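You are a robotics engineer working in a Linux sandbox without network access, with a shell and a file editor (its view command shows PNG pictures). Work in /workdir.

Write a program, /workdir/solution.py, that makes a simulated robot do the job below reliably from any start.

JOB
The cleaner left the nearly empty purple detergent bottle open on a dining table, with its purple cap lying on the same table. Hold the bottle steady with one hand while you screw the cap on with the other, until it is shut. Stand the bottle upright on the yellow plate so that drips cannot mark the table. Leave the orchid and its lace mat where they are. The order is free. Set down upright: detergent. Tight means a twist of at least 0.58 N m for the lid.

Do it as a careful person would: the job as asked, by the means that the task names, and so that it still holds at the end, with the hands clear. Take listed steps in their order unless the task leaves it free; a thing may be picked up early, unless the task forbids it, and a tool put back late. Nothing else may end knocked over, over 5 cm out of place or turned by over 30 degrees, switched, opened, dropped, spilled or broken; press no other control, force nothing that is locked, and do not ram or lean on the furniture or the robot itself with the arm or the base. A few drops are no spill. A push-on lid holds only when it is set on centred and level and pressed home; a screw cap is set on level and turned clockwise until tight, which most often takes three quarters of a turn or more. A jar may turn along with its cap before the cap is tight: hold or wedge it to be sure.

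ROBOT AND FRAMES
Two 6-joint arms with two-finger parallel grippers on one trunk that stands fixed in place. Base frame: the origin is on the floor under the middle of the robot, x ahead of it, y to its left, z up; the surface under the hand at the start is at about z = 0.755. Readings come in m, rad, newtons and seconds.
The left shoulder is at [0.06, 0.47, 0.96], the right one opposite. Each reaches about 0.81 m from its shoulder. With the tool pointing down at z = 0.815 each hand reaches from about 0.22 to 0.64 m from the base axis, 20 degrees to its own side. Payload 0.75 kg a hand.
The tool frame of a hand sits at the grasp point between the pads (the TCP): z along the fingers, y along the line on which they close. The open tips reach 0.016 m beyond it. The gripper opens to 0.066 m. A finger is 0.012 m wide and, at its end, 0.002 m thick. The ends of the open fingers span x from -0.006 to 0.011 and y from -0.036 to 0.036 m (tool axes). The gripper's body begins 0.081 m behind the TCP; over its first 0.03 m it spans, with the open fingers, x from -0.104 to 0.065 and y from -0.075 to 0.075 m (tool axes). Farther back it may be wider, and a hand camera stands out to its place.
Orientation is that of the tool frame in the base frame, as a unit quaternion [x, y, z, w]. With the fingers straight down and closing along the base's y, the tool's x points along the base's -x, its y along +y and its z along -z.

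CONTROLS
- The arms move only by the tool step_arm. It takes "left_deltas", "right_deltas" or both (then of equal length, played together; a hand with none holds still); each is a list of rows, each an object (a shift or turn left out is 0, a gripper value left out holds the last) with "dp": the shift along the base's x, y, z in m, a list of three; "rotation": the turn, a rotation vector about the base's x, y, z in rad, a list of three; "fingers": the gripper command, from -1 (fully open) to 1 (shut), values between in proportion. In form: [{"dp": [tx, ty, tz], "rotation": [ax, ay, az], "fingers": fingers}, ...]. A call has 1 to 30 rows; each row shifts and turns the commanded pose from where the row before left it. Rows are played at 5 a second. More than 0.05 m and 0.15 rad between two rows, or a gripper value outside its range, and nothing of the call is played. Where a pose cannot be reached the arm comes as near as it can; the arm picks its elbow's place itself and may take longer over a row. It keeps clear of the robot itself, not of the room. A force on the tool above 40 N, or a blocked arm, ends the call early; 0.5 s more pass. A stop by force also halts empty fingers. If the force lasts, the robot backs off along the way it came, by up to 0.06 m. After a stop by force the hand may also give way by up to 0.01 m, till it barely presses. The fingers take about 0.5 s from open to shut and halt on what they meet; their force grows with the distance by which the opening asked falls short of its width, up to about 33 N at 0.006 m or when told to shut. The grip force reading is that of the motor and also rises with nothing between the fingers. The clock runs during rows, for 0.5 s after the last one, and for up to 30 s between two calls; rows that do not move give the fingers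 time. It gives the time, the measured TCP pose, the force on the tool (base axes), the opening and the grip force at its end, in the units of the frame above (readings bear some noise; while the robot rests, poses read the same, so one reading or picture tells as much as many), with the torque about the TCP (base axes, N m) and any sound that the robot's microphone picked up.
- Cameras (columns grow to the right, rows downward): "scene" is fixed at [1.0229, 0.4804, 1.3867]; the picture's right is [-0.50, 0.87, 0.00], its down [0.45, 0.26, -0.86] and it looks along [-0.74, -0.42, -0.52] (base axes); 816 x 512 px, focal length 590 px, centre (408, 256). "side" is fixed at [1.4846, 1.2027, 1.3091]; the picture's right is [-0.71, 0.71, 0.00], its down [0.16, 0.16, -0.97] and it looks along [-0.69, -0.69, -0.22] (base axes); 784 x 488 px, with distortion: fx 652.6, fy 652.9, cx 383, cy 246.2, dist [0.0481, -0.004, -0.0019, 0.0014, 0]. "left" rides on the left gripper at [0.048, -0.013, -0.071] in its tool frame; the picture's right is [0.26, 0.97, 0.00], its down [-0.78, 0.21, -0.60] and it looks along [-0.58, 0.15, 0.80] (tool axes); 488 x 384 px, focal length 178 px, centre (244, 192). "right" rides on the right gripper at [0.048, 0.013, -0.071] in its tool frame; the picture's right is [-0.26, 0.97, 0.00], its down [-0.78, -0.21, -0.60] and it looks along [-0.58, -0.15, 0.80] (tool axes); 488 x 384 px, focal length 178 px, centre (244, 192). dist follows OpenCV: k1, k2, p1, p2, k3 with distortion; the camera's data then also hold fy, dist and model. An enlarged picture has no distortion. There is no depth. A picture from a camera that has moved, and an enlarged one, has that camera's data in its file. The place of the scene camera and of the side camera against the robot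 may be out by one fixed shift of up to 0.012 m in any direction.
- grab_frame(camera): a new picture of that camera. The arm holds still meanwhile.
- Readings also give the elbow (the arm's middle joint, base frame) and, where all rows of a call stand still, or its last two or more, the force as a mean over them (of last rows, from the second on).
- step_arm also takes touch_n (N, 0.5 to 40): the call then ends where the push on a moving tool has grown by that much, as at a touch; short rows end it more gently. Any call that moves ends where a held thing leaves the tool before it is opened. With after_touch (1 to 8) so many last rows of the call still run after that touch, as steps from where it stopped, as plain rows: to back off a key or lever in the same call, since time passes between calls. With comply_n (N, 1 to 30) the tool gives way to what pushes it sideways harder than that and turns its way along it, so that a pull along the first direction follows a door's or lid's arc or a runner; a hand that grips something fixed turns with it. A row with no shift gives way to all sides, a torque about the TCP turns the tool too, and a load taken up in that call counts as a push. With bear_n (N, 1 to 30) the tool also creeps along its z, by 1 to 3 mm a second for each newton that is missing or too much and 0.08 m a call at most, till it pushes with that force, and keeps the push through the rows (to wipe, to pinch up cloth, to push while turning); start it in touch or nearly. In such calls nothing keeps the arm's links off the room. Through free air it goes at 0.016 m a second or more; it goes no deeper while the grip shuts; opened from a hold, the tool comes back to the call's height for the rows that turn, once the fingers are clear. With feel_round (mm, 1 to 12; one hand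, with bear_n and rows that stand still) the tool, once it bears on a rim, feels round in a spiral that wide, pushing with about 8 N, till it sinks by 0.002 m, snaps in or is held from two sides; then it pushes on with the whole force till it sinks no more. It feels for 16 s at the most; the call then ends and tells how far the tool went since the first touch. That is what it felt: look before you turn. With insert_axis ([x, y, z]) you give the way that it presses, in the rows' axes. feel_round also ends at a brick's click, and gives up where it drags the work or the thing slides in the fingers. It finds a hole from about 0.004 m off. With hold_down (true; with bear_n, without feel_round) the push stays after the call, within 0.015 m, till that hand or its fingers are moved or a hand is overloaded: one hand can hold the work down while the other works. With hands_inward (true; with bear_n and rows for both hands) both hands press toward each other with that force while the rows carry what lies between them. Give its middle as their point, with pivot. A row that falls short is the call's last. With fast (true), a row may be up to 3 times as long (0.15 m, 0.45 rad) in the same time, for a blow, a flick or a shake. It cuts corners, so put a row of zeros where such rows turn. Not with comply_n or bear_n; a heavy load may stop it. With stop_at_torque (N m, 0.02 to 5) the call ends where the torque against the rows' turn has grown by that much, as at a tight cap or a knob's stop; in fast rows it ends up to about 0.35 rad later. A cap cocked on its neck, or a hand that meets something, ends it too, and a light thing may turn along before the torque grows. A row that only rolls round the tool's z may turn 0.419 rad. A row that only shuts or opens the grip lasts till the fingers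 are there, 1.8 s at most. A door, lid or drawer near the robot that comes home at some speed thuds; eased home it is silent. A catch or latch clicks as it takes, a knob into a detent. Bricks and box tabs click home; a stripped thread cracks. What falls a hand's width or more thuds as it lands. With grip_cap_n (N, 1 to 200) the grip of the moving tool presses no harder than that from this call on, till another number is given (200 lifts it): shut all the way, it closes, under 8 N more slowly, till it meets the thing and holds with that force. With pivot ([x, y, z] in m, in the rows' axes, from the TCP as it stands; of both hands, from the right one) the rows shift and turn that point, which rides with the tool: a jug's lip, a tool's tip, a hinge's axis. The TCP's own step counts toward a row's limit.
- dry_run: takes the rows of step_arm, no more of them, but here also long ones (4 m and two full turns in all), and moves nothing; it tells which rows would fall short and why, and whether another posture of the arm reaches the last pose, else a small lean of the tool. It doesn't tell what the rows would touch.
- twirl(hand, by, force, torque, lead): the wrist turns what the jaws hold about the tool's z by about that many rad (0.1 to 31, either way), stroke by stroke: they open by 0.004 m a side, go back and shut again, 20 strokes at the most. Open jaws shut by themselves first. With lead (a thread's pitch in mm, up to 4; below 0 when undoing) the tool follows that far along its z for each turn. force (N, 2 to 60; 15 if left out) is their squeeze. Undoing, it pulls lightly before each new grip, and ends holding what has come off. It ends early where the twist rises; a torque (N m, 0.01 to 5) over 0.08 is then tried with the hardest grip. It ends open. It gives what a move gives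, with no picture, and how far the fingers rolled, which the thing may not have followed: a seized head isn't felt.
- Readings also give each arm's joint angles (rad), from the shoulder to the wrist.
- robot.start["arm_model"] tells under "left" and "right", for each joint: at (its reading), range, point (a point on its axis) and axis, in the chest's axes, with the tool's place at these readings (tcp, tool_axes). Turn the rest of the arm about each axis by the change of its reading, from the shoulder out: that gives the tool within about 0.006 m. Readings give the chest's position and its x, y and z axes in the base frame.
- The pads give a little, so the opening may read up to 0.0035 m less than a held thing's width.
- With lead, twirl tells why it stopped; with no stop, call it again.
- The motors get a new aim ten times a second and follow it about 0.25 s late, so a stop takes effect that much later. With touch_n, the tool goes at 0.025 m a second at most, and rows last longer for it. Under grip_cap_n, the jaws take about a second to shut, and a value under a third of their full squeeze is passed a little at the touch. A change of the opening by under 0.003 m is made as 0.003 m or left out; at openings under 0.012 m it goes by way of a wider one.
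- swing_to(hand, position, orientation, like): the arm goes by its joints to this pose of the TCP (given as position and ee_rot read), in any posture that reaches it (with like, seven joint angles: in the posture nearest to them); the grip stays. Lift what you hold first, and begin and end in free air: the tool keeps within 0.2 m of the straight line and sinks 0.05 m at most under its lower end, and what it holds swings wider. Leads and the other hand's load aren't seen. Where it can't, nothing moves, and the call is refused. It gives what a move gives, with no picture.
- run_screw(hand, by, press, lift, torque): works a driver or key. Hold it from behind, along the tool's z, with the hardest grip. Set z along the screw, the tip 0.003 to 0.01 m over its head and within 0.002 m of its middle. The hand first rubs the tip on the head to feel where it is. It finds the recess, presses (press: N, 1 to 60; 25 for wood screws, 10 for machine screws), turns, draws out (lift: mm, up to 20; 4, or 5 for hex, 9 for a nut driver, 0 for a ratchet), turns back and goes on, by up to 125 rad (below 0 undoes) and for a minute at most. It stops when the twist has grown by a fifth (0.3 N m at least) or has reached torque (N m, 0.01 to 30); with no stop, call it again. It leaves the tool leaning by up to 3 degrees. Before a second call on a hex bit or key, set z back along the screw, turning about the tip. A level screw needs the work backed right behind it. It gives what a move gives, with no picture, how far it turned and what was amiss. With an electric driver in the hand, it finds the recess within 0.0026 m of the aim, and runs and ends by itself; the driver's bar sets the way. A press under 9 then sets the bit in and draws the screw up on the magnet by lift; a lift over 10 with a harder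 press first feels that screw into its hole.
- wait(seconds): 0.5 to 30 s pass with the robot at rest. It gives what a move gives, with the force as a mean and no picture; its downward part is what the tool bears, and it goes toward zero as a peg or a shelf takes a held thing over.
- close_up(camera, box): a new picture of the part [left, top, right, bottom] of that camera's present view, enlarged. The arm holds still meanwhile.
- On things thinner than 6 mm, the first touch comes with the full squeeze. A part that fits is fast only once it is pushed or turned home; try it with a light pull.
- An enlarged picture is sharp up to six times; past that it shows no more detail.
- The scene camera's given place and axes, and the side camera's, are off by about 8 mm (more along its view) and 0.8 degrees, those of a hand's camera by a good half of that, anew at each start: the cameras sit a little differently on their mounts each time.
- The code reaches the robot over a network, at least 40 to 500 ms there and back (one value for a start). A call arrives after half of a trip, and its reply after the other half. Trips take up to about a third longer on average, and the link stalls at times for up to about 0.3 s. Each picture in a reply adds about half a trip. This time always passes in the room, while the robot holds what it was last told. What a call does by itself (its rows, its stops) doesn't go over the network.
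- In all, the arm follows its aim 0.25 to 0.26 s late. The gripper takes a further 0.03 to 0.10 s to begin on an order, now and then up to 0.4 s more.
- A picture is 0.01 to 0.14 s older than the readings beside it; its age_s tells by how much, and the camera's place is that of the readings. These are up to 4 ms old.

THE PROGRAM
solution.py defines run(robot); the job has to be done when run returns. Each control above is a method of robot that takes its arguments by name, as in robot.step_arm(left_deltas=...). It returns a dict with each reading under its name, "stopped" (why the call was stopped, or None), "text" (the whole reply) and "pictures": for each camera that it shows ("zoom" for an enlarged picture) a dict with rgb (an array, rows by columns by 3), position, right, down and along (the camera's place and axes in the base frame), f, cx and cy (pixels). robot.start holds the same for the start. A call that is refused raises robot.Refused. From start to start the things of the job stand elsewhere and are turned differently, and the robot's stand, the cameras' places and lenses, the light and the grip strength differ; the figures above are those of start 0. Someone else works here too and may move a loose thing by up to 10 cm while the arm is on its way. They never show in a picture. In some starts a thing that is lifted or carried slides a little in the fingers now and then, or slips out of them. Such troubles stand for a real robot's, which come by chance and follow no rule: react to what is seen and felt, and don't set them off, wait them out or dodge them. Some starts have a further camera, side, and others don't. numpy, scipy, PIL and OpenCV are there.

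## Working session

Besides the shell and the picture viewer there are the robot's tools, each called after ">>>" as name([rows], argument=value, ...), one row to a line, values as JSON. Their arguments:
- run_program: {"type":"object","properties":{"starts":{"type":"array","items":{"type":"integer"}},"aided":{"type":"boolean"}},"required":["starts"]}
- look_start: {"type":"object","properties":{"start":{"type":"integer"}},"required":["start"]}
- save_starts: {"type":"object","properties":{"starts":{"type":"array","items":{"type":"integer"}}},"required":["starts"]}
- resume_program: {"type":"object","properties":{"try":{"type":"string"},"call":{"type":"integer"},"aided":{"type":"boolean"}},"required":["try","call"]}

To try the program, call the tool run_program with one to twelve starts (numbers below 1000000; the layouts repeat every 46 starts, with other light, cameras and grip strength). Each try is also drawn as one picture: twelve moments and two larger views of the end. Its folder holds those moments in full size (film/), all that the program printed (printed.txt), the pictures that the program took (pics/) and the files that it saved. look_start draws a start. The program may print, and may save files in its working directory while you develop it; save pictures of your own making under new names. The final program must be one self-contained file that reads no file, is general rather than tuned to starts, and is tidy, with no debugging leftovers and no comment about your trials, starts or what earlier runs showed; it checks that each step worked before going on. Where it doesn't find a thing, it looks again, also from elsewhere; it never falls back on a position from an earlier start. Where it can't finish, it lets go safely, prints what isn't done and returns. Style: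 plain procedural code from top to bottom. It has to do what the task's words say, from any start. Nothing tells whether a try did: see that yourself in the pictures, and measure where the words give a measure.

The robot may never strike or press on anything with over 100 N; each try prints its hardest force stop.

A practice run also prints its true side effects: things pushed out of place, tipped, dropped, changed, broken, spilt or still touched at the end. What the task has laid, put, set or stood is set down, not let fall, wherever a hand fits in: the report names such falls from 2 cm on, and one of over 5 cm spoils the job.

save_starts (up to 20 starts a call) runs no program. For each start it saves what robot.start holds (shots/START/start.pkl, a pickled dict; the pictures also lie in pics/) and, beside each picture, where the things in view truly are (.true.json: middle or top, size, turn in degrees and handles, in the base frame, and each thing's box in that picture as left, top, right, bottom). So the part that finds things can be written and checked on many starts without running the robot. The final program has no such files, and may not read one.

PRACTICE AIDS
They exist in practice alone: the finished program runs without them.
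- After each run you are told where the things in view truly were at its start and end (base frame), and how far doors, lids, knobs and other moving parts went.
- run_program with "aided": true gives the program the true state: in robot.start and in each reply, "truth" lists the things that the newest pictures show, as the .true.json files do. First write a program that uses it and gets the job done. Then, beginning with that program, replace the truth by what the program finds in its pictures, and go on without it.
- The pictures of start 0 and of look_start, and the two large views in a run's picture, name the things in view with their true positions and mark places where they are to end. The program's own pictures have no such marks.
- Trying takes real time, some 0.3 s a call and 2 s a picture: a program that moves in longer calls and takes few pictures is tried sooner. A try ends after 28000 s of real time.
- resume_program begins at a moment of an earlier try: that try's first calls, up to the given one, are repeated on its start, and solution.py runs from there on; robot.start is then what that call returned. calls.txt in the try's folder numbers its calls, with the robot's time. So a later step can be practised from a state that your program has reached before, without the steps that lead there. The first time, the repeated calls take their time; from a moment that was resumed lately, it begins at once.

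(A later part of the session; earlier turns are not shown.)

View /tmp/m.jpg

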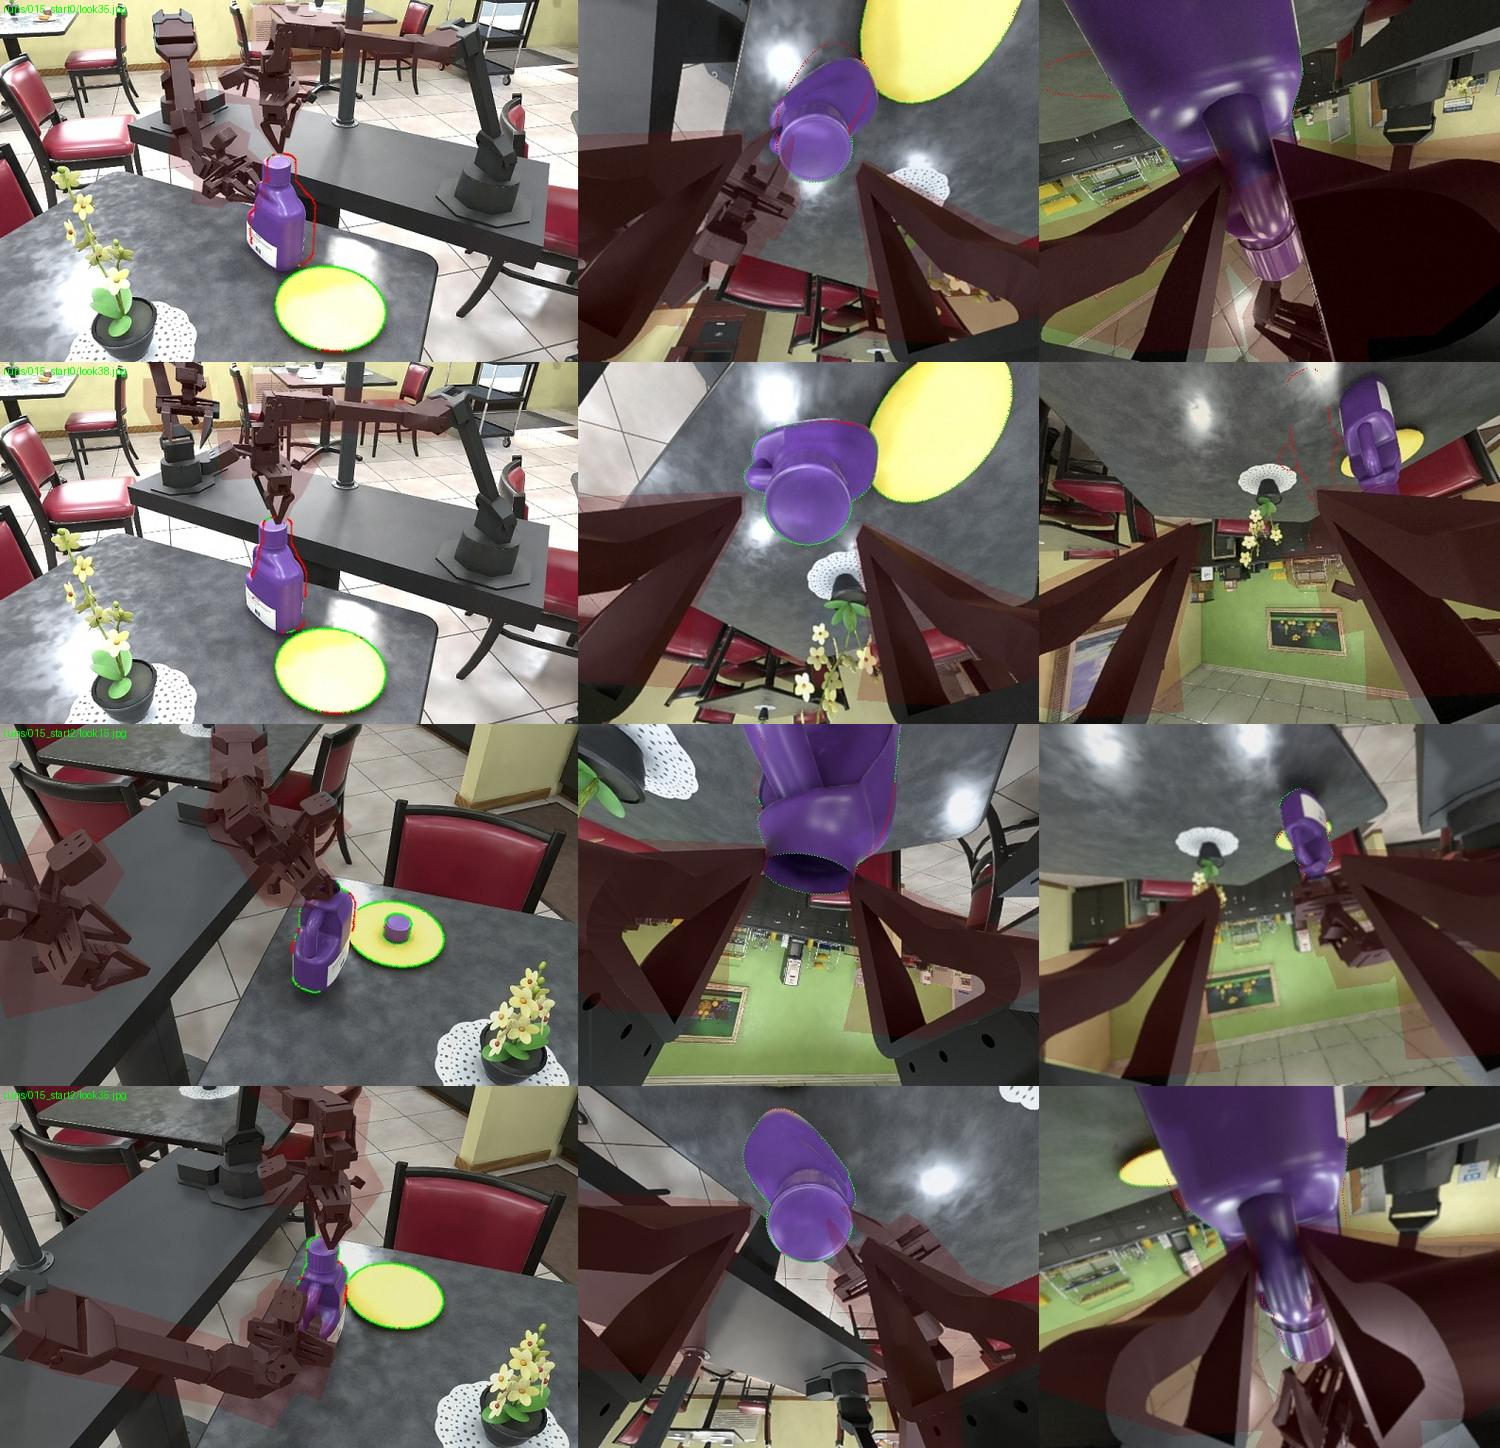

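```bash
cd /workdir && cat tools/build.sh && wc -l src/*.py && cat src/10_base.py src/20_vision.py
```

```text
#!/bin/bash
# usage: build.sh [extra files...]
cd /workdir; cat src/[0-9]*.py "$@" > solution.py; python3 -c "import ast;ast.parse(open('solution.py').read())"; wc -l solution.py
  164 src/10_base.py
  340 src/20_vision.py
  129 src/30_survey.py
  145 src/40_arms.py
  136 src/50_steps.py
  276 src/60_run.py
 1190 total
"""Screw the cap on the detergent bottle and stand the bottle on the plate.

The bottle, the cap and the plate are found by fitting their outlines to the pictures. The same
fit tells where each hand truly is, so every grasp is lined up by sight. All that is known about
the room is kept in one dict, w.
"""
from itertools import product

import cv2
import numpy as np
from scipy.ndimage import map_coordinates
from scipy.optimize import minimize
from scipy.spatial.transform import Rotation

HANDS = ("left", "right")
EYES = ("scene",) + HANDS
UP = np.array([0.0, 0.0, 1.0])
TABLE_Z = 0.755
AREA = ((0.2, 0.85), (-0.45, 0.6))          # where things are looked for (x and y)

# The things, in metres from the middle of their foot; the bottle's handle lies along its x.
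NECK_FOOT, MOUTH_Z, NECK_TOP, NECK_WIDTH = 0.184, 0.198, 0.228, 0.052
HANDLE_AT, HANDLE_WIDTH = np.array([0.0594, 0.0, 0.117]), 0.023
CAP_TOP, CAP_WIDTH, SEAT_Z = 0.0395, 0.057, 0.192       # SEAT_Z: the cap's foot on the bottle
PLATE_RADIUS, PLATE_FLOOR = 0.1045, 0.004

# The arms.
ARM_LENGTH, HAND_LENGTH, OPENING = 0.6058, 0.2, 0.066
FINGERS_DOWN = np.diag([-1.0, 1.0, -1.0, 1.0])
FREE_PACE, CARRY_PACE, SLOW_PACE = 0.03, 0.012, 0.005           # metres a row
PAD, HOVER, LIFT = 0.01, 0.05, 0.032     # pads beyond the TCP; room before a grasp; carrying height
CAP_GRIP, NECK_GRIP = 0.021, 0.199        # heights at which the pads take hold
WRIST_TURN = 2.8                          # how far the wrist is turned either way
SNUG, TIGHT = 0.3, 0.85                   # twist in N m; TIGHT leaves a margin for the joints' friction
WORK_YAW = np.radians(-95)
YAWS = np.radians(np.arange(0, 360, 15))
TRAVEL_Z = TABLE_Z + 0.28
WATCH = {"left": ((0.32, 0.27, 1.08), (0.47, 0.10, 0.80)),     # a hand's place and where it points
         "right": ((0.28, -0.21, 1.08), (0.46, 0.04, 0.80))}


# ---------------------------------------------------------------- geometry and shapes

def pose(place=(0, 0, 0), turn=(0, 0, 0)):
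    T = np.eye(4)
    T[:3, :3] = Rotation.from_rotvec(turn).as_matrix()
    T[:3, 3] = place
    return T


def apply(T, points):
    return np.asarray(points) @ T[:3, :3].T + T[:3, 3]


def nudged(T, change):
    """T shifted by change[:3] and turned about its own origin by change[3:], in base axes."""
    out = pose(T[:3, 3] + change[:3], change[3:])
    out[:3, :3] = out[:3, :3] @ T[:3, :3]
    return out


def difference(T, origin):
    """The change with which nudged() takes origin to T."""
    turn = Rotation.from_matrix(T[:3, :3] @ origin[:3, :3].T).as_rotvec()
    return np.r_[T[:3, 3] - origin[:3, 3], turn]


def raised(T, height):
    return nudged(T, np.r_[0, 0, height, 0, 0, 0])


def standing(x, y, yaw=0.0, z=TABLE_Z):
    return pose((x, y, z), (0, 0, yaw))


def yaw_of(T):
    return np.arctan2(T[1, 0], T[0, 0])


def lean_of(T):
    return np.arccos(np.clip(T[2, 2], -1, 1))


def wrap(angle):
    return (angle + np.pi) % (2 * np.pi) - np.pi


def gap(a, b):
    """Level distance between two poses."""
    return np.linalg.norm(a[:2, 3] - b[:2, 3])


def section(z, back, front, half_width, power=2.0, cut=1.0):
    """A level ring of points on a rounded box, cut off at x = cut."""
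    angle = np.arange(48) * np.pi / 24
    c, s = np.cos(angle), np.sin(angle)
    r = (abs(c) ** power + abs(s) ** power) ** (-1 / power)
    x = np.minimum((back + front) / 2 + (front - back) / 2 * r * c, cut)
    return np.c_[x, half_width * r * s, np.full(48, z)]


def lathe(*profile):
    return np.array([section(z, -r, r, r) for z, r in profile])


def tube(path, radius):
    way = np.gradient(np.array(path), axis=0)
    way /= np.linalg.norm(way, axis=1)[:, None]
    c, s, _ = section(0, -radius, radius, radius).T
    return np.array([np.c_[x + c * dz, s, z - c * dx] for (x, z), (dx, dz) in zip(path, way)])


def frustum(*levels):
    """Rectangles (z, x0, x1, y0, y1) stacked along z."""
    return np.array([[(x0, y0, z), (x1, y0, z), (x1, y1, z), (x0, y1, z)]
                     for z, x0, x1, y0, y1 in levels])


def finger_pair(width, *levels):
    """Both fingers at this opening; y of the levels counts outward from the fingertip's pad."""
    one = frustum(*levels) + (0, width / 2, 0)
    return [one, one * (1, -1, 1)]


# A shape is a list of stacks of rings; each two rings in a row span a convex piece.
SHAPES = {
    "bottle": [
        np.array([section(*row) for row in (
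            (0.0010, -0.0680, 0.0680, 0.0355, 3.0),
            (0.0040, -0.0730, 0.0730, 0.0406, 3.0),
            (0.0100, -0.0748, 0.0748, 0.0424, 3.0),
            (0.0805, -0.0748, 0.0748, 0.0424, 3.0),
            (0.0820, -0.0748, 0.0748, 0.0424, 3.0, 0.0708),
            (0.1010, -0.0748, 0.0748, 0.0424, 3.0, 0.0178),
            (0.1337, -0.0748, 0.0748, 0.0424, 3.0, 0.0178),
            (0.1470, -0.0687, 0.0687, 0.0388, 2.9, 0.0178),
            (0.1550, -0.0600, 0.0600, 0.0334, 2.7, 0.0178),
            (0.1620, -0.0515, 0.0296, 0.0304, 2.6),
            (0.1700, -0.0375, 0.0310, 0.0330, 2.6),
            (0.1780, -0.0311, 0.0307, 0.0304, 2.2),
            (0.1850, -0.0267, 0.0265, 0.0266, 2.0),
            (MOUTH_Z, -0.0259, 0.0259, 0.0259, 2.0))]),
        tube([(0.0594, 0.076), (0.0594, 0.125), (0.0594, 0.135), (0.0546, 0.1453),
              (0.0488, 0.1505), (0.02, 0.160)], HANDLE_WIDTH / 2)],
    "cap": [lathe((0, 0.0288), (CAP_TOP - 0.0018, 0.0281), (CAP_TOP - 0.0005, 0.0276),
                  (CAP_TOP, 0.0263))],
    "plate": [lathe((0, 0.06), (0.013, PLATE_RADIUS), (0.0145, PLATE_RADIUS))],
}
MOUTH = [lathe((MOUTH_Z - 0.0001, 0.0259), (MOUTH_Z, 0.0259))]
NECK = [lathe((MOUTH_Z, NECK_WIDTH / 2), (NECK_TOP, NECK_WIDTH / 2))]        # room kept for the thread
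FINGER_TIP = ((0.016, -0.0017, 0.0081, 0.0, 0.0017), (-0.014, -0.0126, 0.0141, 0.003, 0.015))
FINGER_WHOLE = ((0.017, -0.003, 0.0095, -0.001, 0.003), (-0.03, -0.02, 0.02, 0.003, 0.024),
                (-0.05, -0.028, 0.03, -0.004, 0.034))
HAND_BODY = [frustum((-0.05, -0.03, 0.03, -0.07, 0.07), (-0.125, -0.04, 0.065, -0.075, 0.075)),
             frustum((-0.081, -0.104, 0.0, -0.04, 0.04), (-0.145, -0.104, 0.0, -0.04, 0.04)),
             frustum((-0.11, -0.04, 0.04, -0.04, 0.04), (-0.24, -0.04, 0.04, -0.04, 0.04))]

HAND_BOXES = np.array([((-0.007, -0.037, -0.01), (0.012, 0.037, 0.016)),
                       ((-0.022, -0.057, -0.05), (0.022, 0.057, -0.01)),
                       ((-0.035, -0.072, -0.081), (0.065, 0.072, -0.05)),
                       ((-0.104, -0.075, -0.145), (0.065, 0.075, -0.081)),
                       ((-0.04, -0.04, -0.24), (0.04, 0.04, -0.145))])
HAND_CORNERS = np.array([(x, y, z) for box in HAND_BOXES
                         for x in box[:, 0] for y in box[:, 1] for z in box[:, 2]])

# ---------------------------------------------------------------- pictures

def reported_camera(picture):
    T = pose(picture["position"])
    axes = np.c_[picture["right"], picture["down"], picture["along"]]
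    T[:3, :3] = Rotation.from_matrix(axes).as_matrix()
    return T


def read_tool(w, hand):
    return pose(w["now"][hand + "_position"],
                Rotation.from_quat(w["now"][hand + "_ee_rot"]).as_rotvec())


def true_tool(w, hand):
    return nudged(read_tool(w, hand), w["error"][hand])


def camera_of(w, view):
    """The camera's true pose: that of its carrier (a hand, or itself) put right, then its mount."""
    return nudged(view["carrier"], w["error"][view["eye"]]) @ w["mount"][view["eye"]]


def project(view, points):
    """Pixels of points that are given in the camera's frame."""
    return points[..., :2] / np.maximum(points[..., 2:], 0.005) * view["f"] + view["centre"]


def on_level(w, view, pixel, z):
    """Where the ray through a pixel meets the height z."""
    camera = camera_of(w, view)
    ray = camera[:3, :3] @ np.r_[(pixel - view["centre"]) / view["f"], 1]
    return camera[:3, 3] + ray * (z - camera[2, 3]) / min(ray[2], -0.05)


def sample(image, pixels):
    return map_coordinates(image, [pixels[..., 1], pixels[..., 0]], order=1, mode="nearest")


def draw(view, shape, T):
    """Silhouette of a shape at pose T in the camera's frame, and the edges of its pieces."""
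    mask = np.zeros(view["rgb"].shape[:2], np.uint8)
    starts, ends = [np.zeros((0, 3))], [np.zeros((0, 3))]
    for stack in shape:
        seen = apply(T, stack)
        pixels = project(view, seen).astype(np.float32)
        for k in range(len(stack) - 1):
            if seen[k:k + 2, :, 2].min() > 0.005:
                piece = pixels[k:k + 2].reshape(-1, 2)
                hull = cv2.convexHull(piece, returnPoints=False)[:, 0]
                cv2.fillConvexPoly(mask, np.round(piece[hull] * 16).astype(np.int32), 1, shift=4)
                starts.append(stack[k:k + 2].reshape(-1, 3)[hull])
                ends.append(np.roll(starts[-1], -1, axis=0))
    return mask, np.concatenate(starts), np.concatenate(ends)


def outline(view, shape, T, spacing=3.0):
    """Points of a shape along its silhouette, their pixels and outward normals, and the mask."""
    mask, a, b = draw(view, shape, T)
    start = project(view, apply(T, a))
    along = project(view, apply(T, b)) - start
    length = np.linalg.norm(along, axis=1)
    total = np.r_[0, np.cumsum(length)]
    at = np.arange(0.3, total[-1], spacing)
    k = np.searchsorted(total, at) - 1
    points = a[k] + ((at - total[k]) / length[k])[:, None] * (b - a)[k]
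    normals = np.c_[along[k, 1], -along[k, 0]] / length[k, None]
    pixels = project(view, apply(T, points))
    keep = np.all((pixels > 6) & (pixels < np.array(mask.shape[::-1]) - 7), axis=1)
    keep &= sample(mask, np.round(pixels + 1.6 * normals)) == 0
    return points[keep], pixels[keep], normals[keep], mask


def arm_shape(w, hand):
    """Rough solids round a hand and its forearm, in the tool's frame."""
    elbow = apply(np.linalg.inv(true_tool(w, hand)), w["now"][hand + "_elbow"])
    cube = frustum((-0.03, -0.03, 0.03, -0.03, 0.03), (0.03, -0.03, 0.03, -0.03, 0.03))
    cube = cube.reshape(-1, 3)
    forearm = np.array([cube + (0, 0, -HAND_LENGTH), cube + elbow])
    return HAND_BODY + [forearm] + finger_pair(w["now"][hand + "_width"], *FINGER_WHOLE)


def make_view(w, eye, picture):
    """A picture with its camera, its purple and yellow parts, and the parts the robot hides."""
    rgb = picture["rgb"]
    centre = np.array([picture["cx"], picture["cy"]]) - 0.5
    if picture.get("dist") is not None:
        lens = np.array([[picture["f"], 0, centre[0]], [0, picture["f"], centre[1]], [0, 0, 1]])
        rgb = cv2.undistort(rgb, lens, np.array(picture["dist"], float))
    rgb = rgb.astype(np.float32)
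    r, g, b = cv2.split(cv2.GaussianBlur(rgb, (0, 0), 0.8))
    purple = np.minimum(b - g, np.minimum(2.2 * (r - g) + 4, 3 * (b - r) + 12)) / (b + 25)
    yellow = (np.minimum(r, g) - b) / (g + 60 - 5 * np.maximum(g - 215, 0))    # glare pales it
    view = {"eye": eye, "rgb": rgb, "f": picture["f"], "centre": centre,
            "carrier": reported_camera(picture) @ np.linalg.inv(w["told_mount"][eye]),
            "colour": {"bottle": purple, "cap": purple, "plate": yellow}}
    hidden = np.zeros(rgb.shape[:2], np.uint8)
    for hand in HANDS:
        if hand == eye:
            fingers = finger_pair(w["now"][hand + "_width"], *FINGER_WHOLE)
            hidden |= draw(view, fingers, np.linalg.inv(w["mount"][hand]))[0]
        else:
            T = np.linalg.inv(camera_of(w, view)) @ true_tool(w, hand)
            hidden |= draw(view, arm_shape(w, hand), T)[0]
    view["hidden"] = hidden
    if "plate" in w["thing"]:                   # over the plate, purple mirrors it and looks brown
        disc = draw(view, SHAPES["plate"], np.linalg.inv(camera_of(w, view)) @ w["thing"]["plate"])[0]
        spots, disc = cv2.findNonZero(disc & (yellow > 0.18)), np.zeros_like(disc)
        if spots is not None:
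            cv2.fillConvexPoly(disc, cv2.convexHull(spots), 1)
        purple[(disc > hidden) & (yellow < 0.2) & (g < 0.9 * r)] = 0.3
    return view


def photograph(w, eye):
    return w["robot"].grab_frame(camera=eye)["pictures"][eye]


def enlarge(w, view, point, radius):
    """A new view from the same camera, enlarged round a point; None if that is out of sight."""
    seen = apply(np.linalg.inv(camera_of(w, view)), point)
    middle, room = project(view, seen), radius * view["f"] / max(seen[2], 0.05)
    size = view["rgb"].shape[1::-1]
    low, high = np.clip(middle - room, 0, size), np.clip(middle + room, 0, size)
    if np.any(high - low < room):
        return None
    reply = w["robot"].close_up(camera=view["eye"], box=[int(v) for v in (*low, *high)])
    return make_view(w, view["eye"], reply["pictures"]["zoom"])


def calibrate_mount(w, hand, views):
    """Find where a hand's camera sits from the fingertips' edges; returns their contrast."""
    told = w["told_mount"][hand]
    tips = finger_pair(w["now"][hand + "_width"], *FINGER_TIP)
    traced = []
    for view in views:
        points, _, normals, _ = outline(view, tips, np.linalg.inv(told), 1.5)
        keep = points[:, 2] > FINGER_TIP[1][0] + 0.001
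        traced.append((view, points[keep], normals[keep], np.log(view["rgb"].max(axis=2) + 15)))

    def contrast(shifts, greys, reach):
        total = 0
        for (view, points, normals, _), grey in zip(traced, greys):
            pixels = project(view, (points - told[:3, 3] - shifts[:, None]) @ told[:3, :3])
            step = sample(grey, pixels + reach * normals) - sample(grey, pixels - reach * normals)
            total = total + np.tanh(step / 0.3).mean(axis=1)
        return total / len(views)

    blurred = [cv2.GaussianBlur(t[3], (0, 0), 1.2) for t in traced]
    grid = np.mgrid[-15:16:1.5, -15:16:1.5, -14:15:2].reshape(3, -1).T / 1000
    shift = grid[contrast(grid, blurred, 2.0).argmax()]
    for greys, reach in ((blurred, 1.5), ([t[3] for t in traced], 0.6)):
        best = minimize(lambda s: -contrast(s[None], greys, reach)[0], shift, method="Nelder-Mead",
                        options={"initial_simplex": shift + np.r_[[[0, 0, 0]], np.eye(3)] * 0.0007,
                                 "xatol": 2e-5})
        shift = best.x
    w["mount"][hand] = pose(shift) @ told
    return contrast(shift[None], blurred, 2.0)[0]


# ---------------------------------------------------------------- fitting outlines

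def find_edges(view, part, pixels, normals, reach):
    """Distance along each normal to the nearest edge of a part, and where there is one."""
    steps = np.arange(-reach - 4, reach + 4.01, 0.5)
    line = pixels[:, None] + steps[:, None] * normals[:, None]
    if part == "mouth":                         # dark inside, light outside
        shade = np.log(sample(view["rgb"][..., 2], line) + 15)
        low, high = shade.min(axis=1, keepdims=True), shade.max(axis=1, keepdims=True)
        inside = (shade < (low + high) / 2) & (high - low > 0.5)
    else:
        inside = sample(view["colour"][part], line) > 0.18
    count = np.cumsum(np.c_[np.zeros(len(pixels)), inside], axis=1)
    k = np.arange(8, len(steps) - 8)
    is_edge = (count[:, k] - count[:, k - 6] == 6) & (count[:, k + 6] == count[:, k])
    rough = steps[k[np.where(is_edge, abs(steps[k]), np.inf).argmin(axis=1)]]
    across = rough[:, None] + np.arange(-5, 4.01, 0.5)
    line = pixels[:, None] + across[..., None] * normals[:, None]
    colours = np.stack([sample(view["rgb"][..., c], line) for c in range(3)], axis=-1)
    outer = colours[:, -3:].mean(axis=1, keepdims=True)
    change = colours[:, :3].mean(axis=1, keepdims=True) - outer
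    share = ((colours - outer) * change).sum(axis=-1) / ((change ** 2).sum(axis=-1) + 1e-6)
    return across[:, 0] - 0.25 + 0.5 * np.clip(share, 0, 1).sum(axis=1), is_edge.any(axis=1)


def visible_outlines(w, view, names):
    """Yields thing, part, points (in the thing's frame), pixels and normals of what can show."""
    to_camera = np.linalg.inv(camera_of(w, view))
    drawn = {n: outline(view, w["shape"][n], to_camera @ T) for n, T in w["thing"].items()}
    for name in names:
        blocked = view["hidden"].copy()
        for other in drawn:
            if other not in (name, "plate"):
                blocked |= drawn[other][3]
        parts = {name: drawn[name]}
        eye = np.linalg.inv(to_camera @ w["thing"][name])[:3, 3]
        if name == "bottle" and "cap" in w["shape"] and eye[2] > MOUTH_Z + 0.3 * np.linalg.norm(eye[:2]):
            parts["mouth"] = outline(view, MOUTH, to_camera @ w["thing"][name])
        for part, (points, pixels, normals, _) in parts.items():
            keep = (sample(blocked, pixels + 3 * normals) == 0) & (sample(blocked, pixels - 2 * normals) == 0)
            if part == "bottle":                # the white label makes no purple edge
                keep &= (points[:, 2] > 0.072) | (abs(points[:, 0]) > 0.062)
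            if part == "mouth":                 # only its near lip stands out
                keep &= points[:, :2] @ eye[:2] > 0.005 * np.linalg.norm(eye[:2])
            if keep.sum() >= 10:
                yield name, part, points[keep], pixels[keep], normals[keep]


def match_outlines(w, view, names, reach):
    """Yields thing, points, normals, how far off the edges lie, where there are any, and pixel size."""
    to_camera = np.linalg.inv(camera_of(w, view))
    for name, part, points, pixels, normals in visible_outlines(w, view, names):
        size = apply(to_camera @ w["thing"][name], points)[:, 2].mean() / view["f"]
        off, found = find_edges(view, part, pixels, normals, np.clip(reach / size, 2.5, 60))
        found &= sample(view["hidden"], pixels + (off[:, None] + 2) * normals) == 0
        yield name, points, normals, off, found, size


def agreement(w, view, name, tolerance=0.0015):
    """How many points of a thing's outline are in view, and the share that lies on an edge."""
    hits = [found & (abs(off) < max(1.0, tolerance / size))
            for *_, off, found, size in match_outlines(w, view, [name], tolerance + 0.001)]
    hits = np.concatenate(hits + [[]])
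    return len(hits), hits.sum() / max(len(hits), 1)


def fit(w, views, doubts, reaches=(0.012, 0.008, 0.005, 0.003, 0.002, 0.0015), afresh=False):
    """Refine the poses of things and the errors of cameras so that the outlines fit the views.

    doubts gives, for each thing and each camera that may change, six standard deviations about
    the present value (afresh: about no error); a held thing also moves with its hand. reaches
    tells how far from the outlines each round looks for edges.
    """
    names = [n for n in doubts if n in SHAPES]
    slot = {key: slice(6 * k, 6 * k + 6) for k, key in enumerate(doubts)}
    things = dict(w["thing"])
    errors = {eye: error * (not afresh) for eye, error in w["error"].items()}
    stiffness = np.concatenate([doubts[key] for key in doubts]) ** -2.0
    change = np.concatenate([np.zeros(6) if key in SHAPES else w["error"][key] - errors[key]
                             for key in doubts])
    for reach in reaches:
        normal, pull = np.diag(stiffness), -stiffness * change
        for view in views:
            camera = camera_of(w, view)
            for name, points, normals, off, found, size in match_outlines(w, view, names, reach):
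                rough = np.where((name == "bottle") & (points[:, 2] < NECK_FOOT), 0.001, 0.00025)
                noise = np.hypot(0.5, rough / size)
                weight = (1 + (off / np.maximum(noise, 0.4 * reach / size)) ** 2) ** -2 / noise ** 2
                weight *= found * min(0.3, 40 / len(off))
                points = apply(w["thing"][name], points)
                seen = apply(np.linalg.inv(camera), points)
                slope = np.c_[normals, -(normals * seen[:, :2]).sum(axis=1) / seen[:, 2]]
                slope = (slope * view["f"] / seen[:, 2:]) @ camera[:3, :3].T
                movers = [(name, 1, w["thing"][name]),
                          (view["eye"], -1, nudged(view["carrier"], w["error"][view["eye"]]))]
                if name in w["held"]:
                    movers.append((w["held"][name][0], 1, true_tool(w, w["held"][name][0])))
                rows = np.zeros((len(off), len(change)))
                for key, sign, T in movers:
                    if key in slot:
                        rows[:, slot[key]] += sign * np.c_[slope, np.cross(points - T[:3, 3], slope)]
                normal += rows.T @ (weight[:, None] * rows)
                pull += rows.T @ (weight * off)
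        change += np.linalg.solve(normal, pull)
        w["error"] = {eye: errors[eye] + change[slot[eye]] if eye in slot else w["error"][eye] for eye in EYES}
        things.update({name: true_tool(w, hand) @ grip for name, (hand, grip) in w["held"].items()})
        w["thing"] = {n: nudged(T, change[slot[n]]) if n in slot else T for n, T in things.items()}
    for name, (hand, _) in w["held"].items():
        w["held"][name] = hand, np.linalg.inv(true_tool(w, hand)) @ w["thing"][name]


def doubt(shift, lean, turn=None, height=None):
    return np.array([shift, shift, shift if height is None else height,
                     lean, lean, lean if turn is None else turn])


ON_TABLE = doubt(0.02, 0.001, 0.3, 0.0003)
AS_FOUND = doubt(0.002, 0.002, 0.03, 0.0005)
IN_HAND = doubt(0.0007, 0.01)


# ---------------------------------------------------------------- searching

def evidence(w, view, name):
    """Per pixel: 1 for the thing's colour, -1 for another one, 0 where nothing can be told."""
    out = np.where(view["colour"][name] > 0.18, 1, -1).astype(np.float32)
    to_camera = np.linalg.inv(camera_of(w, view))
    if name != "bottle" and "bottle" in w["thing"]:
        mask = draw(view, w["shape"]["bottle"], to_camera @ w["thing"]["bottle"])[0]
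        out[cv2.dilate(mask, np.ones((7, 7))) > 0] = 0
    out[(view["hidden"] > 0) & (out < 0)] = 0
    return out


def search(w, view, name, guess):
    """Slide a thing's silhouette over a view: the best pose on the table, and its score (to 1)."""
    small = cv2.resize(evidence(w, view, name), None, fx=0.5, fy=0.5, interpolation=cv2.INTER_AREA)
    to_camera = np.linalg.inv(camera_of(w, view))
    height = SHAPES[name][0][..., 2].max() / 2
    rows, columns = np.indices(small.shape)
    rays = np.dstack([(np.dstack([columns, rows]) * 2 + 0.5 - view["centre"]) / view["f"],
                      np.ones(small.shape)]) @ to_camera[:3, :3]
    eye = camera_of(w, view)[:3, 3]
    spots = eye + rays * (TABLE_Z + height - eye[2]) / np.minimum(rays[..., 2:], -0.01)
    allowed = np.all((spots[..., :2] > np.array(AREA)[:, 0]) & (spots[..., :2] < np.array(AREA)[:, 1]), axis=2)
    T, score = guess, 0.0
    for _ in range(2):
        middle = apply(T, (0, 0, height) if T[2, 2] > 0.5 else (0, 0, CAP_TOP / 2))
        canvas = dict(view, centre=view["centre"] - project(view, apply(to_camera, middle))
                      + np.array(view["rgb"].shape[1::-1]) // 4 * 2 + 0.5)
        mask = draw(canvas, w["shape"][name], to_camera @ T)[0].astype(np.float32)
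        mask = cv2.resize(mask, small.shape[::-1], interpolation=cv2.INTER_AREA)
        if mask.sum() < 4:
            return guess, 0.0
        scores = cv2.filter2D(small, -1, mask / mask.sum(), borderType=cv2.BORDER_CONSTANT)
        rim = cv2.dilate(mask, np.ones((7, 7))) - mask
        scores -= cv2.filter2D(np.maximum(small, 0), -1, rim / mask.sum(), borderType=cv2.BORDER_CONSTANT)
        best = np.unravel_index(np.where(allowed, scores, -2).argmax(), small.shape)
        T, score = nudged(T, np.r_[spots[best][:2] - middle[:2], 0, 0, 0, 0]), scores[best]
    return T, score


def aim_camera(w, view, names):
    """Find a hand's orientation error roughly, by turning the things' outlines onto their colours."""
    turns = np.radians(np.mgrid[-12:13:1.5, -12:13:1.5, -8:9:2].reshape(3, -1).T)
    tool = nudged(view["carrier"], w["error"][view["eye"]])
    total = np.zeros(len(turns))
    for name, part, points, _, normals in visible_outlines(w, view, names):
        if part != name:
            continue
        colour = cv2.GaussianBlur((view["colour"][name] > 0.18).astype(np.float32), (0, 0), 2)
        offsets = apply(w["thing"][name], points) - tool[:3, 3]
        turned = np.einsum("pi,kij->kpj", offsets, Rotation.from_rotvec(turns).as_matrix())
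        pixels = project(view, apply(np.linalg.inv(w["mount"][view["eye"]]), turned @ tool[:3, :3]))
        total += (sample(colour, pixels - 3 * normals) - sample(colour, pixels + 3 * normals)).sum(axis=1)
    best = (total * np.exp(-(turns ** 2).sum(axis=1) / 0.3)).argmax()
    if total[best] > 8:
        w["error"][view["eye"]] = w["error"][view["eye"]] + np.r_[0, 0, 0, turns[best]]
```

```bash
cd /workdir && cat src/30_survey.py src/40_arms.py
```

```text
def support(w, views, name):
    """How well the views bear out a thing's pose: points on its edges, less some for the others."""
    rated = [agreement(w, view, name, 0.003) for view in views]
    return sum(np.sqrt(count) * (share - 0.35) for count, share in rated)


def candidates(w, view, name):
    """The likeliest poses of a thing in one view."""
    w["thing"].pop(name, None)
    T, score = search(w, view, name, standing(0.45, 0.1))
    if name != "bottle":
        return [T] if score > 0.3 else []
    tried = [search(w, view, name, standing(*T[:2, 3], yaw)) for yaw in np.arange(12) * np.pi / 6]
    tried.sort(key=lambda found: -found[1])
    return [P for T, score in tried[:3] if score > 0.3 for P in (T, T @ pose(turn=np.pi * UP))]


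def locate(w, views, name):
    """Find a thing anywhere on the table. True if it is found."""
    best = None
    for view in views:
        for T in candidates(w, view, name):
            w["thing"][name] = T
            fit(w, [view], {name: ON_TABLE}, (0.015, 0.01, 0.008, 0.006))
            count, share = agreement(w, view, name, 0.004)
            merit = support(w, views, name)
            if count >= 12 and share > 0.5 and (best is None or merit > best[0]):
                best = merit, w["thing"][name]
    w["thing"].pop(name, None)
    if best:
        w["thing"][name] = best[1]
    return best is not None


def view_quality(w, view):
    """The share of all outlines in a view that lies on edges; 0 if too little is in view."""
    rated = [agreement(w, view, name) for name in w["thing"]]
    total = sum(count for count, _ in rated)
    return sum(count * share for count, share in rated) / total if total >= 25 else 0.0


def align_hand(w, view):
    """Fit a hand's error to its camera's view, from the present value or from a rough search."""
    hand, fixed = view["eye"], {name: AS_FOUND / 100 for name in w["thing"]}
    before, tried = w["error"][hand], []
    for rough in (False, True):
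        w["error"][hand] = before
        if rough:
            aim_camera(w, view, [name for name in fixed if name not in w["held"]])
        fit(w, [view], {hand: doubt(0.006, 0.04), **fixed}, (0.02, 0.015, 0.01, 0.006, 0.004, 0.002))
        tried.append((view_quality(w, view), w["error"][hand]))
        if tried[-1][0] > 0.75:
            break
    quality, error = max(tried, key=lambda t: t[0])
    w["error"][hand] = error if quality > 0.4 else before


def is_seen(w, views, name):
    return any(count >= 15 and share > 0.6 for count, share in (agreement(w, v, name) for v in views))


def find_in_hand(w, views, name):
    """Find a held thing that has slid or swung between the fingers."""
    hand, start = w["held"][name][0], w["thing"][name]
    tool = true_tool(w, hand)
    pads = tool @ pose((0, 0, PAD))
    best = -np.inf, start
    for slide, swing in product((0, 0.012, 0.024), np.arange(-3, 4) * (0.25 if name == "cap" else 0.06)):
        T = raised(pads @ pose(turn=(0, swing, 0)) @ np.linalg.inv(pads) @ start, -slide)
        w["thing"][name], w["held"][name] = T, (hand, np.linalg.inv(tool) @ T)
        fit(w, views, {name: doubt(0.005, 0.1)}, (0.01, 0.006, 0.004, 0.002))
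        if is_seen(w, views, name) and support(w, views, name) > best[0]:
            best = support(w, views, name), w["thing"][name]
    w["thing"][name], w["held"][name] = best[1], (hand, np.linalg.inv(tool) @ best[1])


def refine(w, views):
    doubts = {name: IN_HAND if name in w["held"] else AS_FOUND for name in w["thing"]}
    fit(w, views, {**doubts, **{hand: doubt(0.003, 0.015) for hand in HANDS}})


def look(w):
    """Bring the things' poses and the hands' errors up to date; w["seen"] tells what was seen."""
    views = [make_view(w, eye, photograph(w, eye)) for eye in EYES]
    things, errors, held = dict(w["thing"]), dict(w["error"]), dict(w["held"])
    refine(w, views)
    lost = [name for name in w["shape"] if name not in things or not is_seen(w, views, name)]
    if lost or min(view_quality(w, view) for view in views[1:]) < 0.6:
        w["error"], w["held"] = errors, held
        w["thing"] = {name: T for name, T in things.items() if name not in lost}
        for name in lost:
            if name in w["held"] or not locate(w, views, name):
                w["thing"].update({name: things[name]} if name in things else {})
        for view in views[1:]:
            align_hand(w, view)
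        for name in set(lost) & set(w["held"]):
            find_in_hand(w, views, name)
        refine(w, views)
    w["seen"] = {name for name in w["thing"] if is_seen(w, views, name)}
    w["sighted"] = {view["eye"] for view in views if view_quality(w, view) > 0.6}
    return views


def look_closely(w):
    """Look, then fit again with an enlarged picture of the bottle's neck."""
    views = look(w)
    views[0] = enlarge(w, views[0], apply(w["thing"]["bottle"], (0, 0, NECK_TOP)), 0.06) or views[0]
    doubts = {name: doubt(0.001, 0.03) if name == "cap" else AS_FOUND for name in w["thing"]}
    fit(w, views, {**doubts, **{hand: doubt(0.002, 0.01) for hand in HANDS}}, (0.004, 0.003, 0.002, 0.001, 0.0007))
    return views


def calibrate(w, first):
    """Fit the mounts of the hands' cameras, then the errors of all cameras and the things together."""
    pictures = {eye: photograph(w, eye) for eye in EYES}
    for hand in HANDS:
        calibrate_mount(w, hand, [first[hand], make_view(w, hand, pictures[hand])])
    views = [make_view(w, eye, pictures[eye]) for eye in EYES]
    cameras = {"scene": doubt(0.006, 0.008), **{hand: doubt(0.003, 0.05) for hand in HANDS}}
    for asked in (views[:1], views):
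        for name in SHAPES:
            locate(w, asked, name)
        things = {name: ON_TABLE for name in w["thing"]}
        fit(w, asked, {**cameras, **things}, (0.008, 0.005, 0.003, 0.002), afresh=True)
        for view in views[1:]:
            align_hand(w, view)
        fit(w, views, {**cameras, **things}, (0.01, 0.008, 0.006, 0.004, 0.003, 0.002), afresh=True)


# ---------------------------------------------------------------- the arms

def tool_pose(place, heading, tilt=0.0):
    """Fingers down, then tilted up toward the heading; they close across the heading."""
    return pose(place, heading * UP) @ pose(turn=(0, -tilt, 0)) @ FINGERS_DOWN


def backed(T, distance):
    return T @ pose((0, 0, -distance))


def as_read(w, hand, T):
    return nudged(T, -w["error"][hand])


def bearing(w, hand, point):
    x, y = (np.asarray(point)[:2] - w["shoulder"][hand][:2])
    return np.arctan2(y, x)


def comfort(w, hand, T):
    """How far a tool pose lies inside the arm's limits; below 0 it is out of reach."""
    T = as_read(w, hand, T)
    wrist = backed(T, HAND_LENGTH)[:3, 3]
    span = np.linalg.norm(wrist - w["shoulder"][hand])
    rise = np.arcsin((wrist[2] - w["shoulder"][hand][2]) / span)
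    bend = np.arccos(min(span / ARM_LENGTH, 1))
    forearm = Rotation.from_euler("ZY", [bearing(w, hand, wrist), bend - rise]).as_matrix()
    x, y, z = (forearm.T @ T[:3, :3]).T
    roll, pitch, twist = np.arctan2(z[1], -z[2]), np.arccos(np.clip(z[0], -1, 1)), np.arctan2(y[0], -x[0])
    return min((0.975 * ARM_LENGTH - span) * 10, rise + bend - 0.2, pitch - 0.25, 2.15 - pitch,
               2.95 - abs(roll), 2.95 - abs(twist))


def path(w, hand, start, end, pace):
    """Poses from start to end, at most pace apart, that turn the way the wrist can."""
    ends = []
    for T in (start, end):
        turn = Rotation.from_matrix((T @ FINGERS_DOWN)[:3, :3])
        ahead = bearing(w, hand, T[:3, 3])
        heading = ahead + wrap(2 * np.arctan2(*turn.as_quat()[2:]) - ahead)
        ends.append(np.r_[T[:3, 3], heading, (Rotation.from_rotvec(-heading * UP) * turn).as_rotvec()])
    way = ends[1] - ends[0]
    length = max(np.linalg.norm(way[:3]), (abs(way[3]) + np.linalg.norm(way[4:])) / 4)
    return [pose(p[:3], p[3] * UP) @ pose(turn=p[4:]) @ FINGERS_DOWN
            for p in np.linspace(*ends, int(length / pace) + 2)]


def clearance(w, hand, poses, names):
    """The least distance from the hand at these poses to the table, the named things and the other hand."""
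    other = true_tool(w, HANDS[hand == "left"])
    points = np.concatenate([apply(other, HAND_CORNERS)] + [
        apply(w["thing"][n], stack[:, ::3]).reshape(-1, 3)
        for n in names for stack in w["shape"][n] + (NECK if n == "bottle" else [])])
    least = np.inf
    for T in poses:
        local = apply(np.linalg.inv(T), points)[:, None]
        outside = np.maximum(np.maximum(HAND_BOXES[:, 0] - local, local - HAND_BOXES[:, 1]), 0)
        least = min(least, np.sqrt((outside ** 2).sum(axis=2).min()),
                    apply(T, HAND_CORNERS)[:, 2].min() - TABLE_Z)
    return least


def take_reply(w, reply):
    """Keep the readings, and let what is held follow its hand. False after a stop or a loss."""
    w["now"] = reply
    lost = [name for name, (hand, _) in w["held"].items() if reply[hand + "_width"] < 0.03]
    for name in lost:
        print(f"The {name} slipped out of the fingers.")
        del w["held"][name], w["thing"][name]
    for name, (hand, grip) in w["held"].items():
        w["thing"][name] = true_tool(w, hand) @ grip
    return not (reply["stopped"] or lost)


def play(w, hand, rows, **options):
    return all(take_reply(w, w["robot"].step_arm(**{hand + "_deltas": rows[k:k + 30]}, **options))
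               for k in range(0, len(rows), 30))


def row(change):
    return {"dp": [float(v) for v in change[:3]], "rotation": [float(v) for v in change[3:]]}


def move(w, hand, targets, pace=FREE_PACE, **options):
    poses = [true_tool(w, hand)]
    for target in targets:
        poses += path(w, hand, poses[-1], target, pace)[1:]
    poses = [as_read(w, hand, T) for T in poses]
    return play(w, hand, [row(difference(b, a)) for a, b in zip(poses, poses[1:])] + [{}], **options)


def settle(w, hand, target, tolerance, tries=2):
    """Make up for the joints' friction with a few small moves. Returns the distance that is left.

    The shoulder sticks most, so height counts a third.
    """
    for attempt in range(tries + 1):
        miss = difference(as_read(w, hand, target), read_tool(w, hand))
        left = max(np.linalg.norm(miss[:2]), abs(miss[2]) / 3, 0.04 * np.linalg.norm(miss[3:]))
        miss[2] *= abs(miss[2]) > 3 * tolerance
        count = int(np.linalg.norm(miss * (1, 1, 1, 0.1, 0.1, 0.1)) / SLOW_PACE) + 1
        if left < tolerance or attempt == tries or not play(w, hand, [row(0.75 * miss / count)] * count + [{}]):
            return left


def set_fingers(w, hand, opening, force=200):
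    """Open or shut the fingers; returns how wide they end."""
    play(w, hand, [{"fingers": 1 - 2 * opening / OPENING}, {}], grip_cap_n=force)
    return w["now"][hand + "_width"]


def overhead(w, hand, T):
    """T raised to the travelling height, and drawn toward the shoulder until it is in reach."""
    T = raised(T, max(TRAVEL_Z - T[2, 3], 0))
    inward = -0.01 * pose(turn=bearing(w, hand, T[:3, 3]) * UP)[:3, 0]
    drawn_in = [nudged(T, np.r_[k * inward, 0, 0, 0]) for k in range(16)]
    return next((P for P in drawn_in if comfort(w, hand, P) > 0), T)


def route(w, hand, target):
    """Waypoints of a way to target that is in reach and clear, or None."""
    start = true_tool(w, hand)
    names = [name for name in w["thing"] if name not in w["held"] or w["held"][name][0] != hand]
    room = min(0.03, 0.7 * clearance(w, hand, [start, target], names))
    high = overhead(w, hand, start), overhead(w, hand, target)
    for stops in ([target], [high[1], target], [high[0], target], [*high, target]):
        poses = [P for a, b in zip([start] + stops, stops) for P in path(w, hand, a, b, 0.015)[1:]]
        if min(comfort(w, hand, P) for P in poses) > -0.08 and clearance(w, hand, poses, names) >= room:
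            return stops
    return None


def travel(w, hand, target):
    stops = route(w, hand, target)
    return stops is not None and move(w, hand, stops)


def watch_pose(w, hand, shift=0.0):
    """Where a hand waits, out of the way, with its camera on the table; shift takes it along y."""
    place, towards = np.array(WATCH[hand]) + [(0, shift / 2, 0), (0, 2 * shift, 0)]
    x, y, z = towards - place
    return tool_pose(place, np.arctan2(y, x), np.arctan2(np.hypot(x, y), -z))
```

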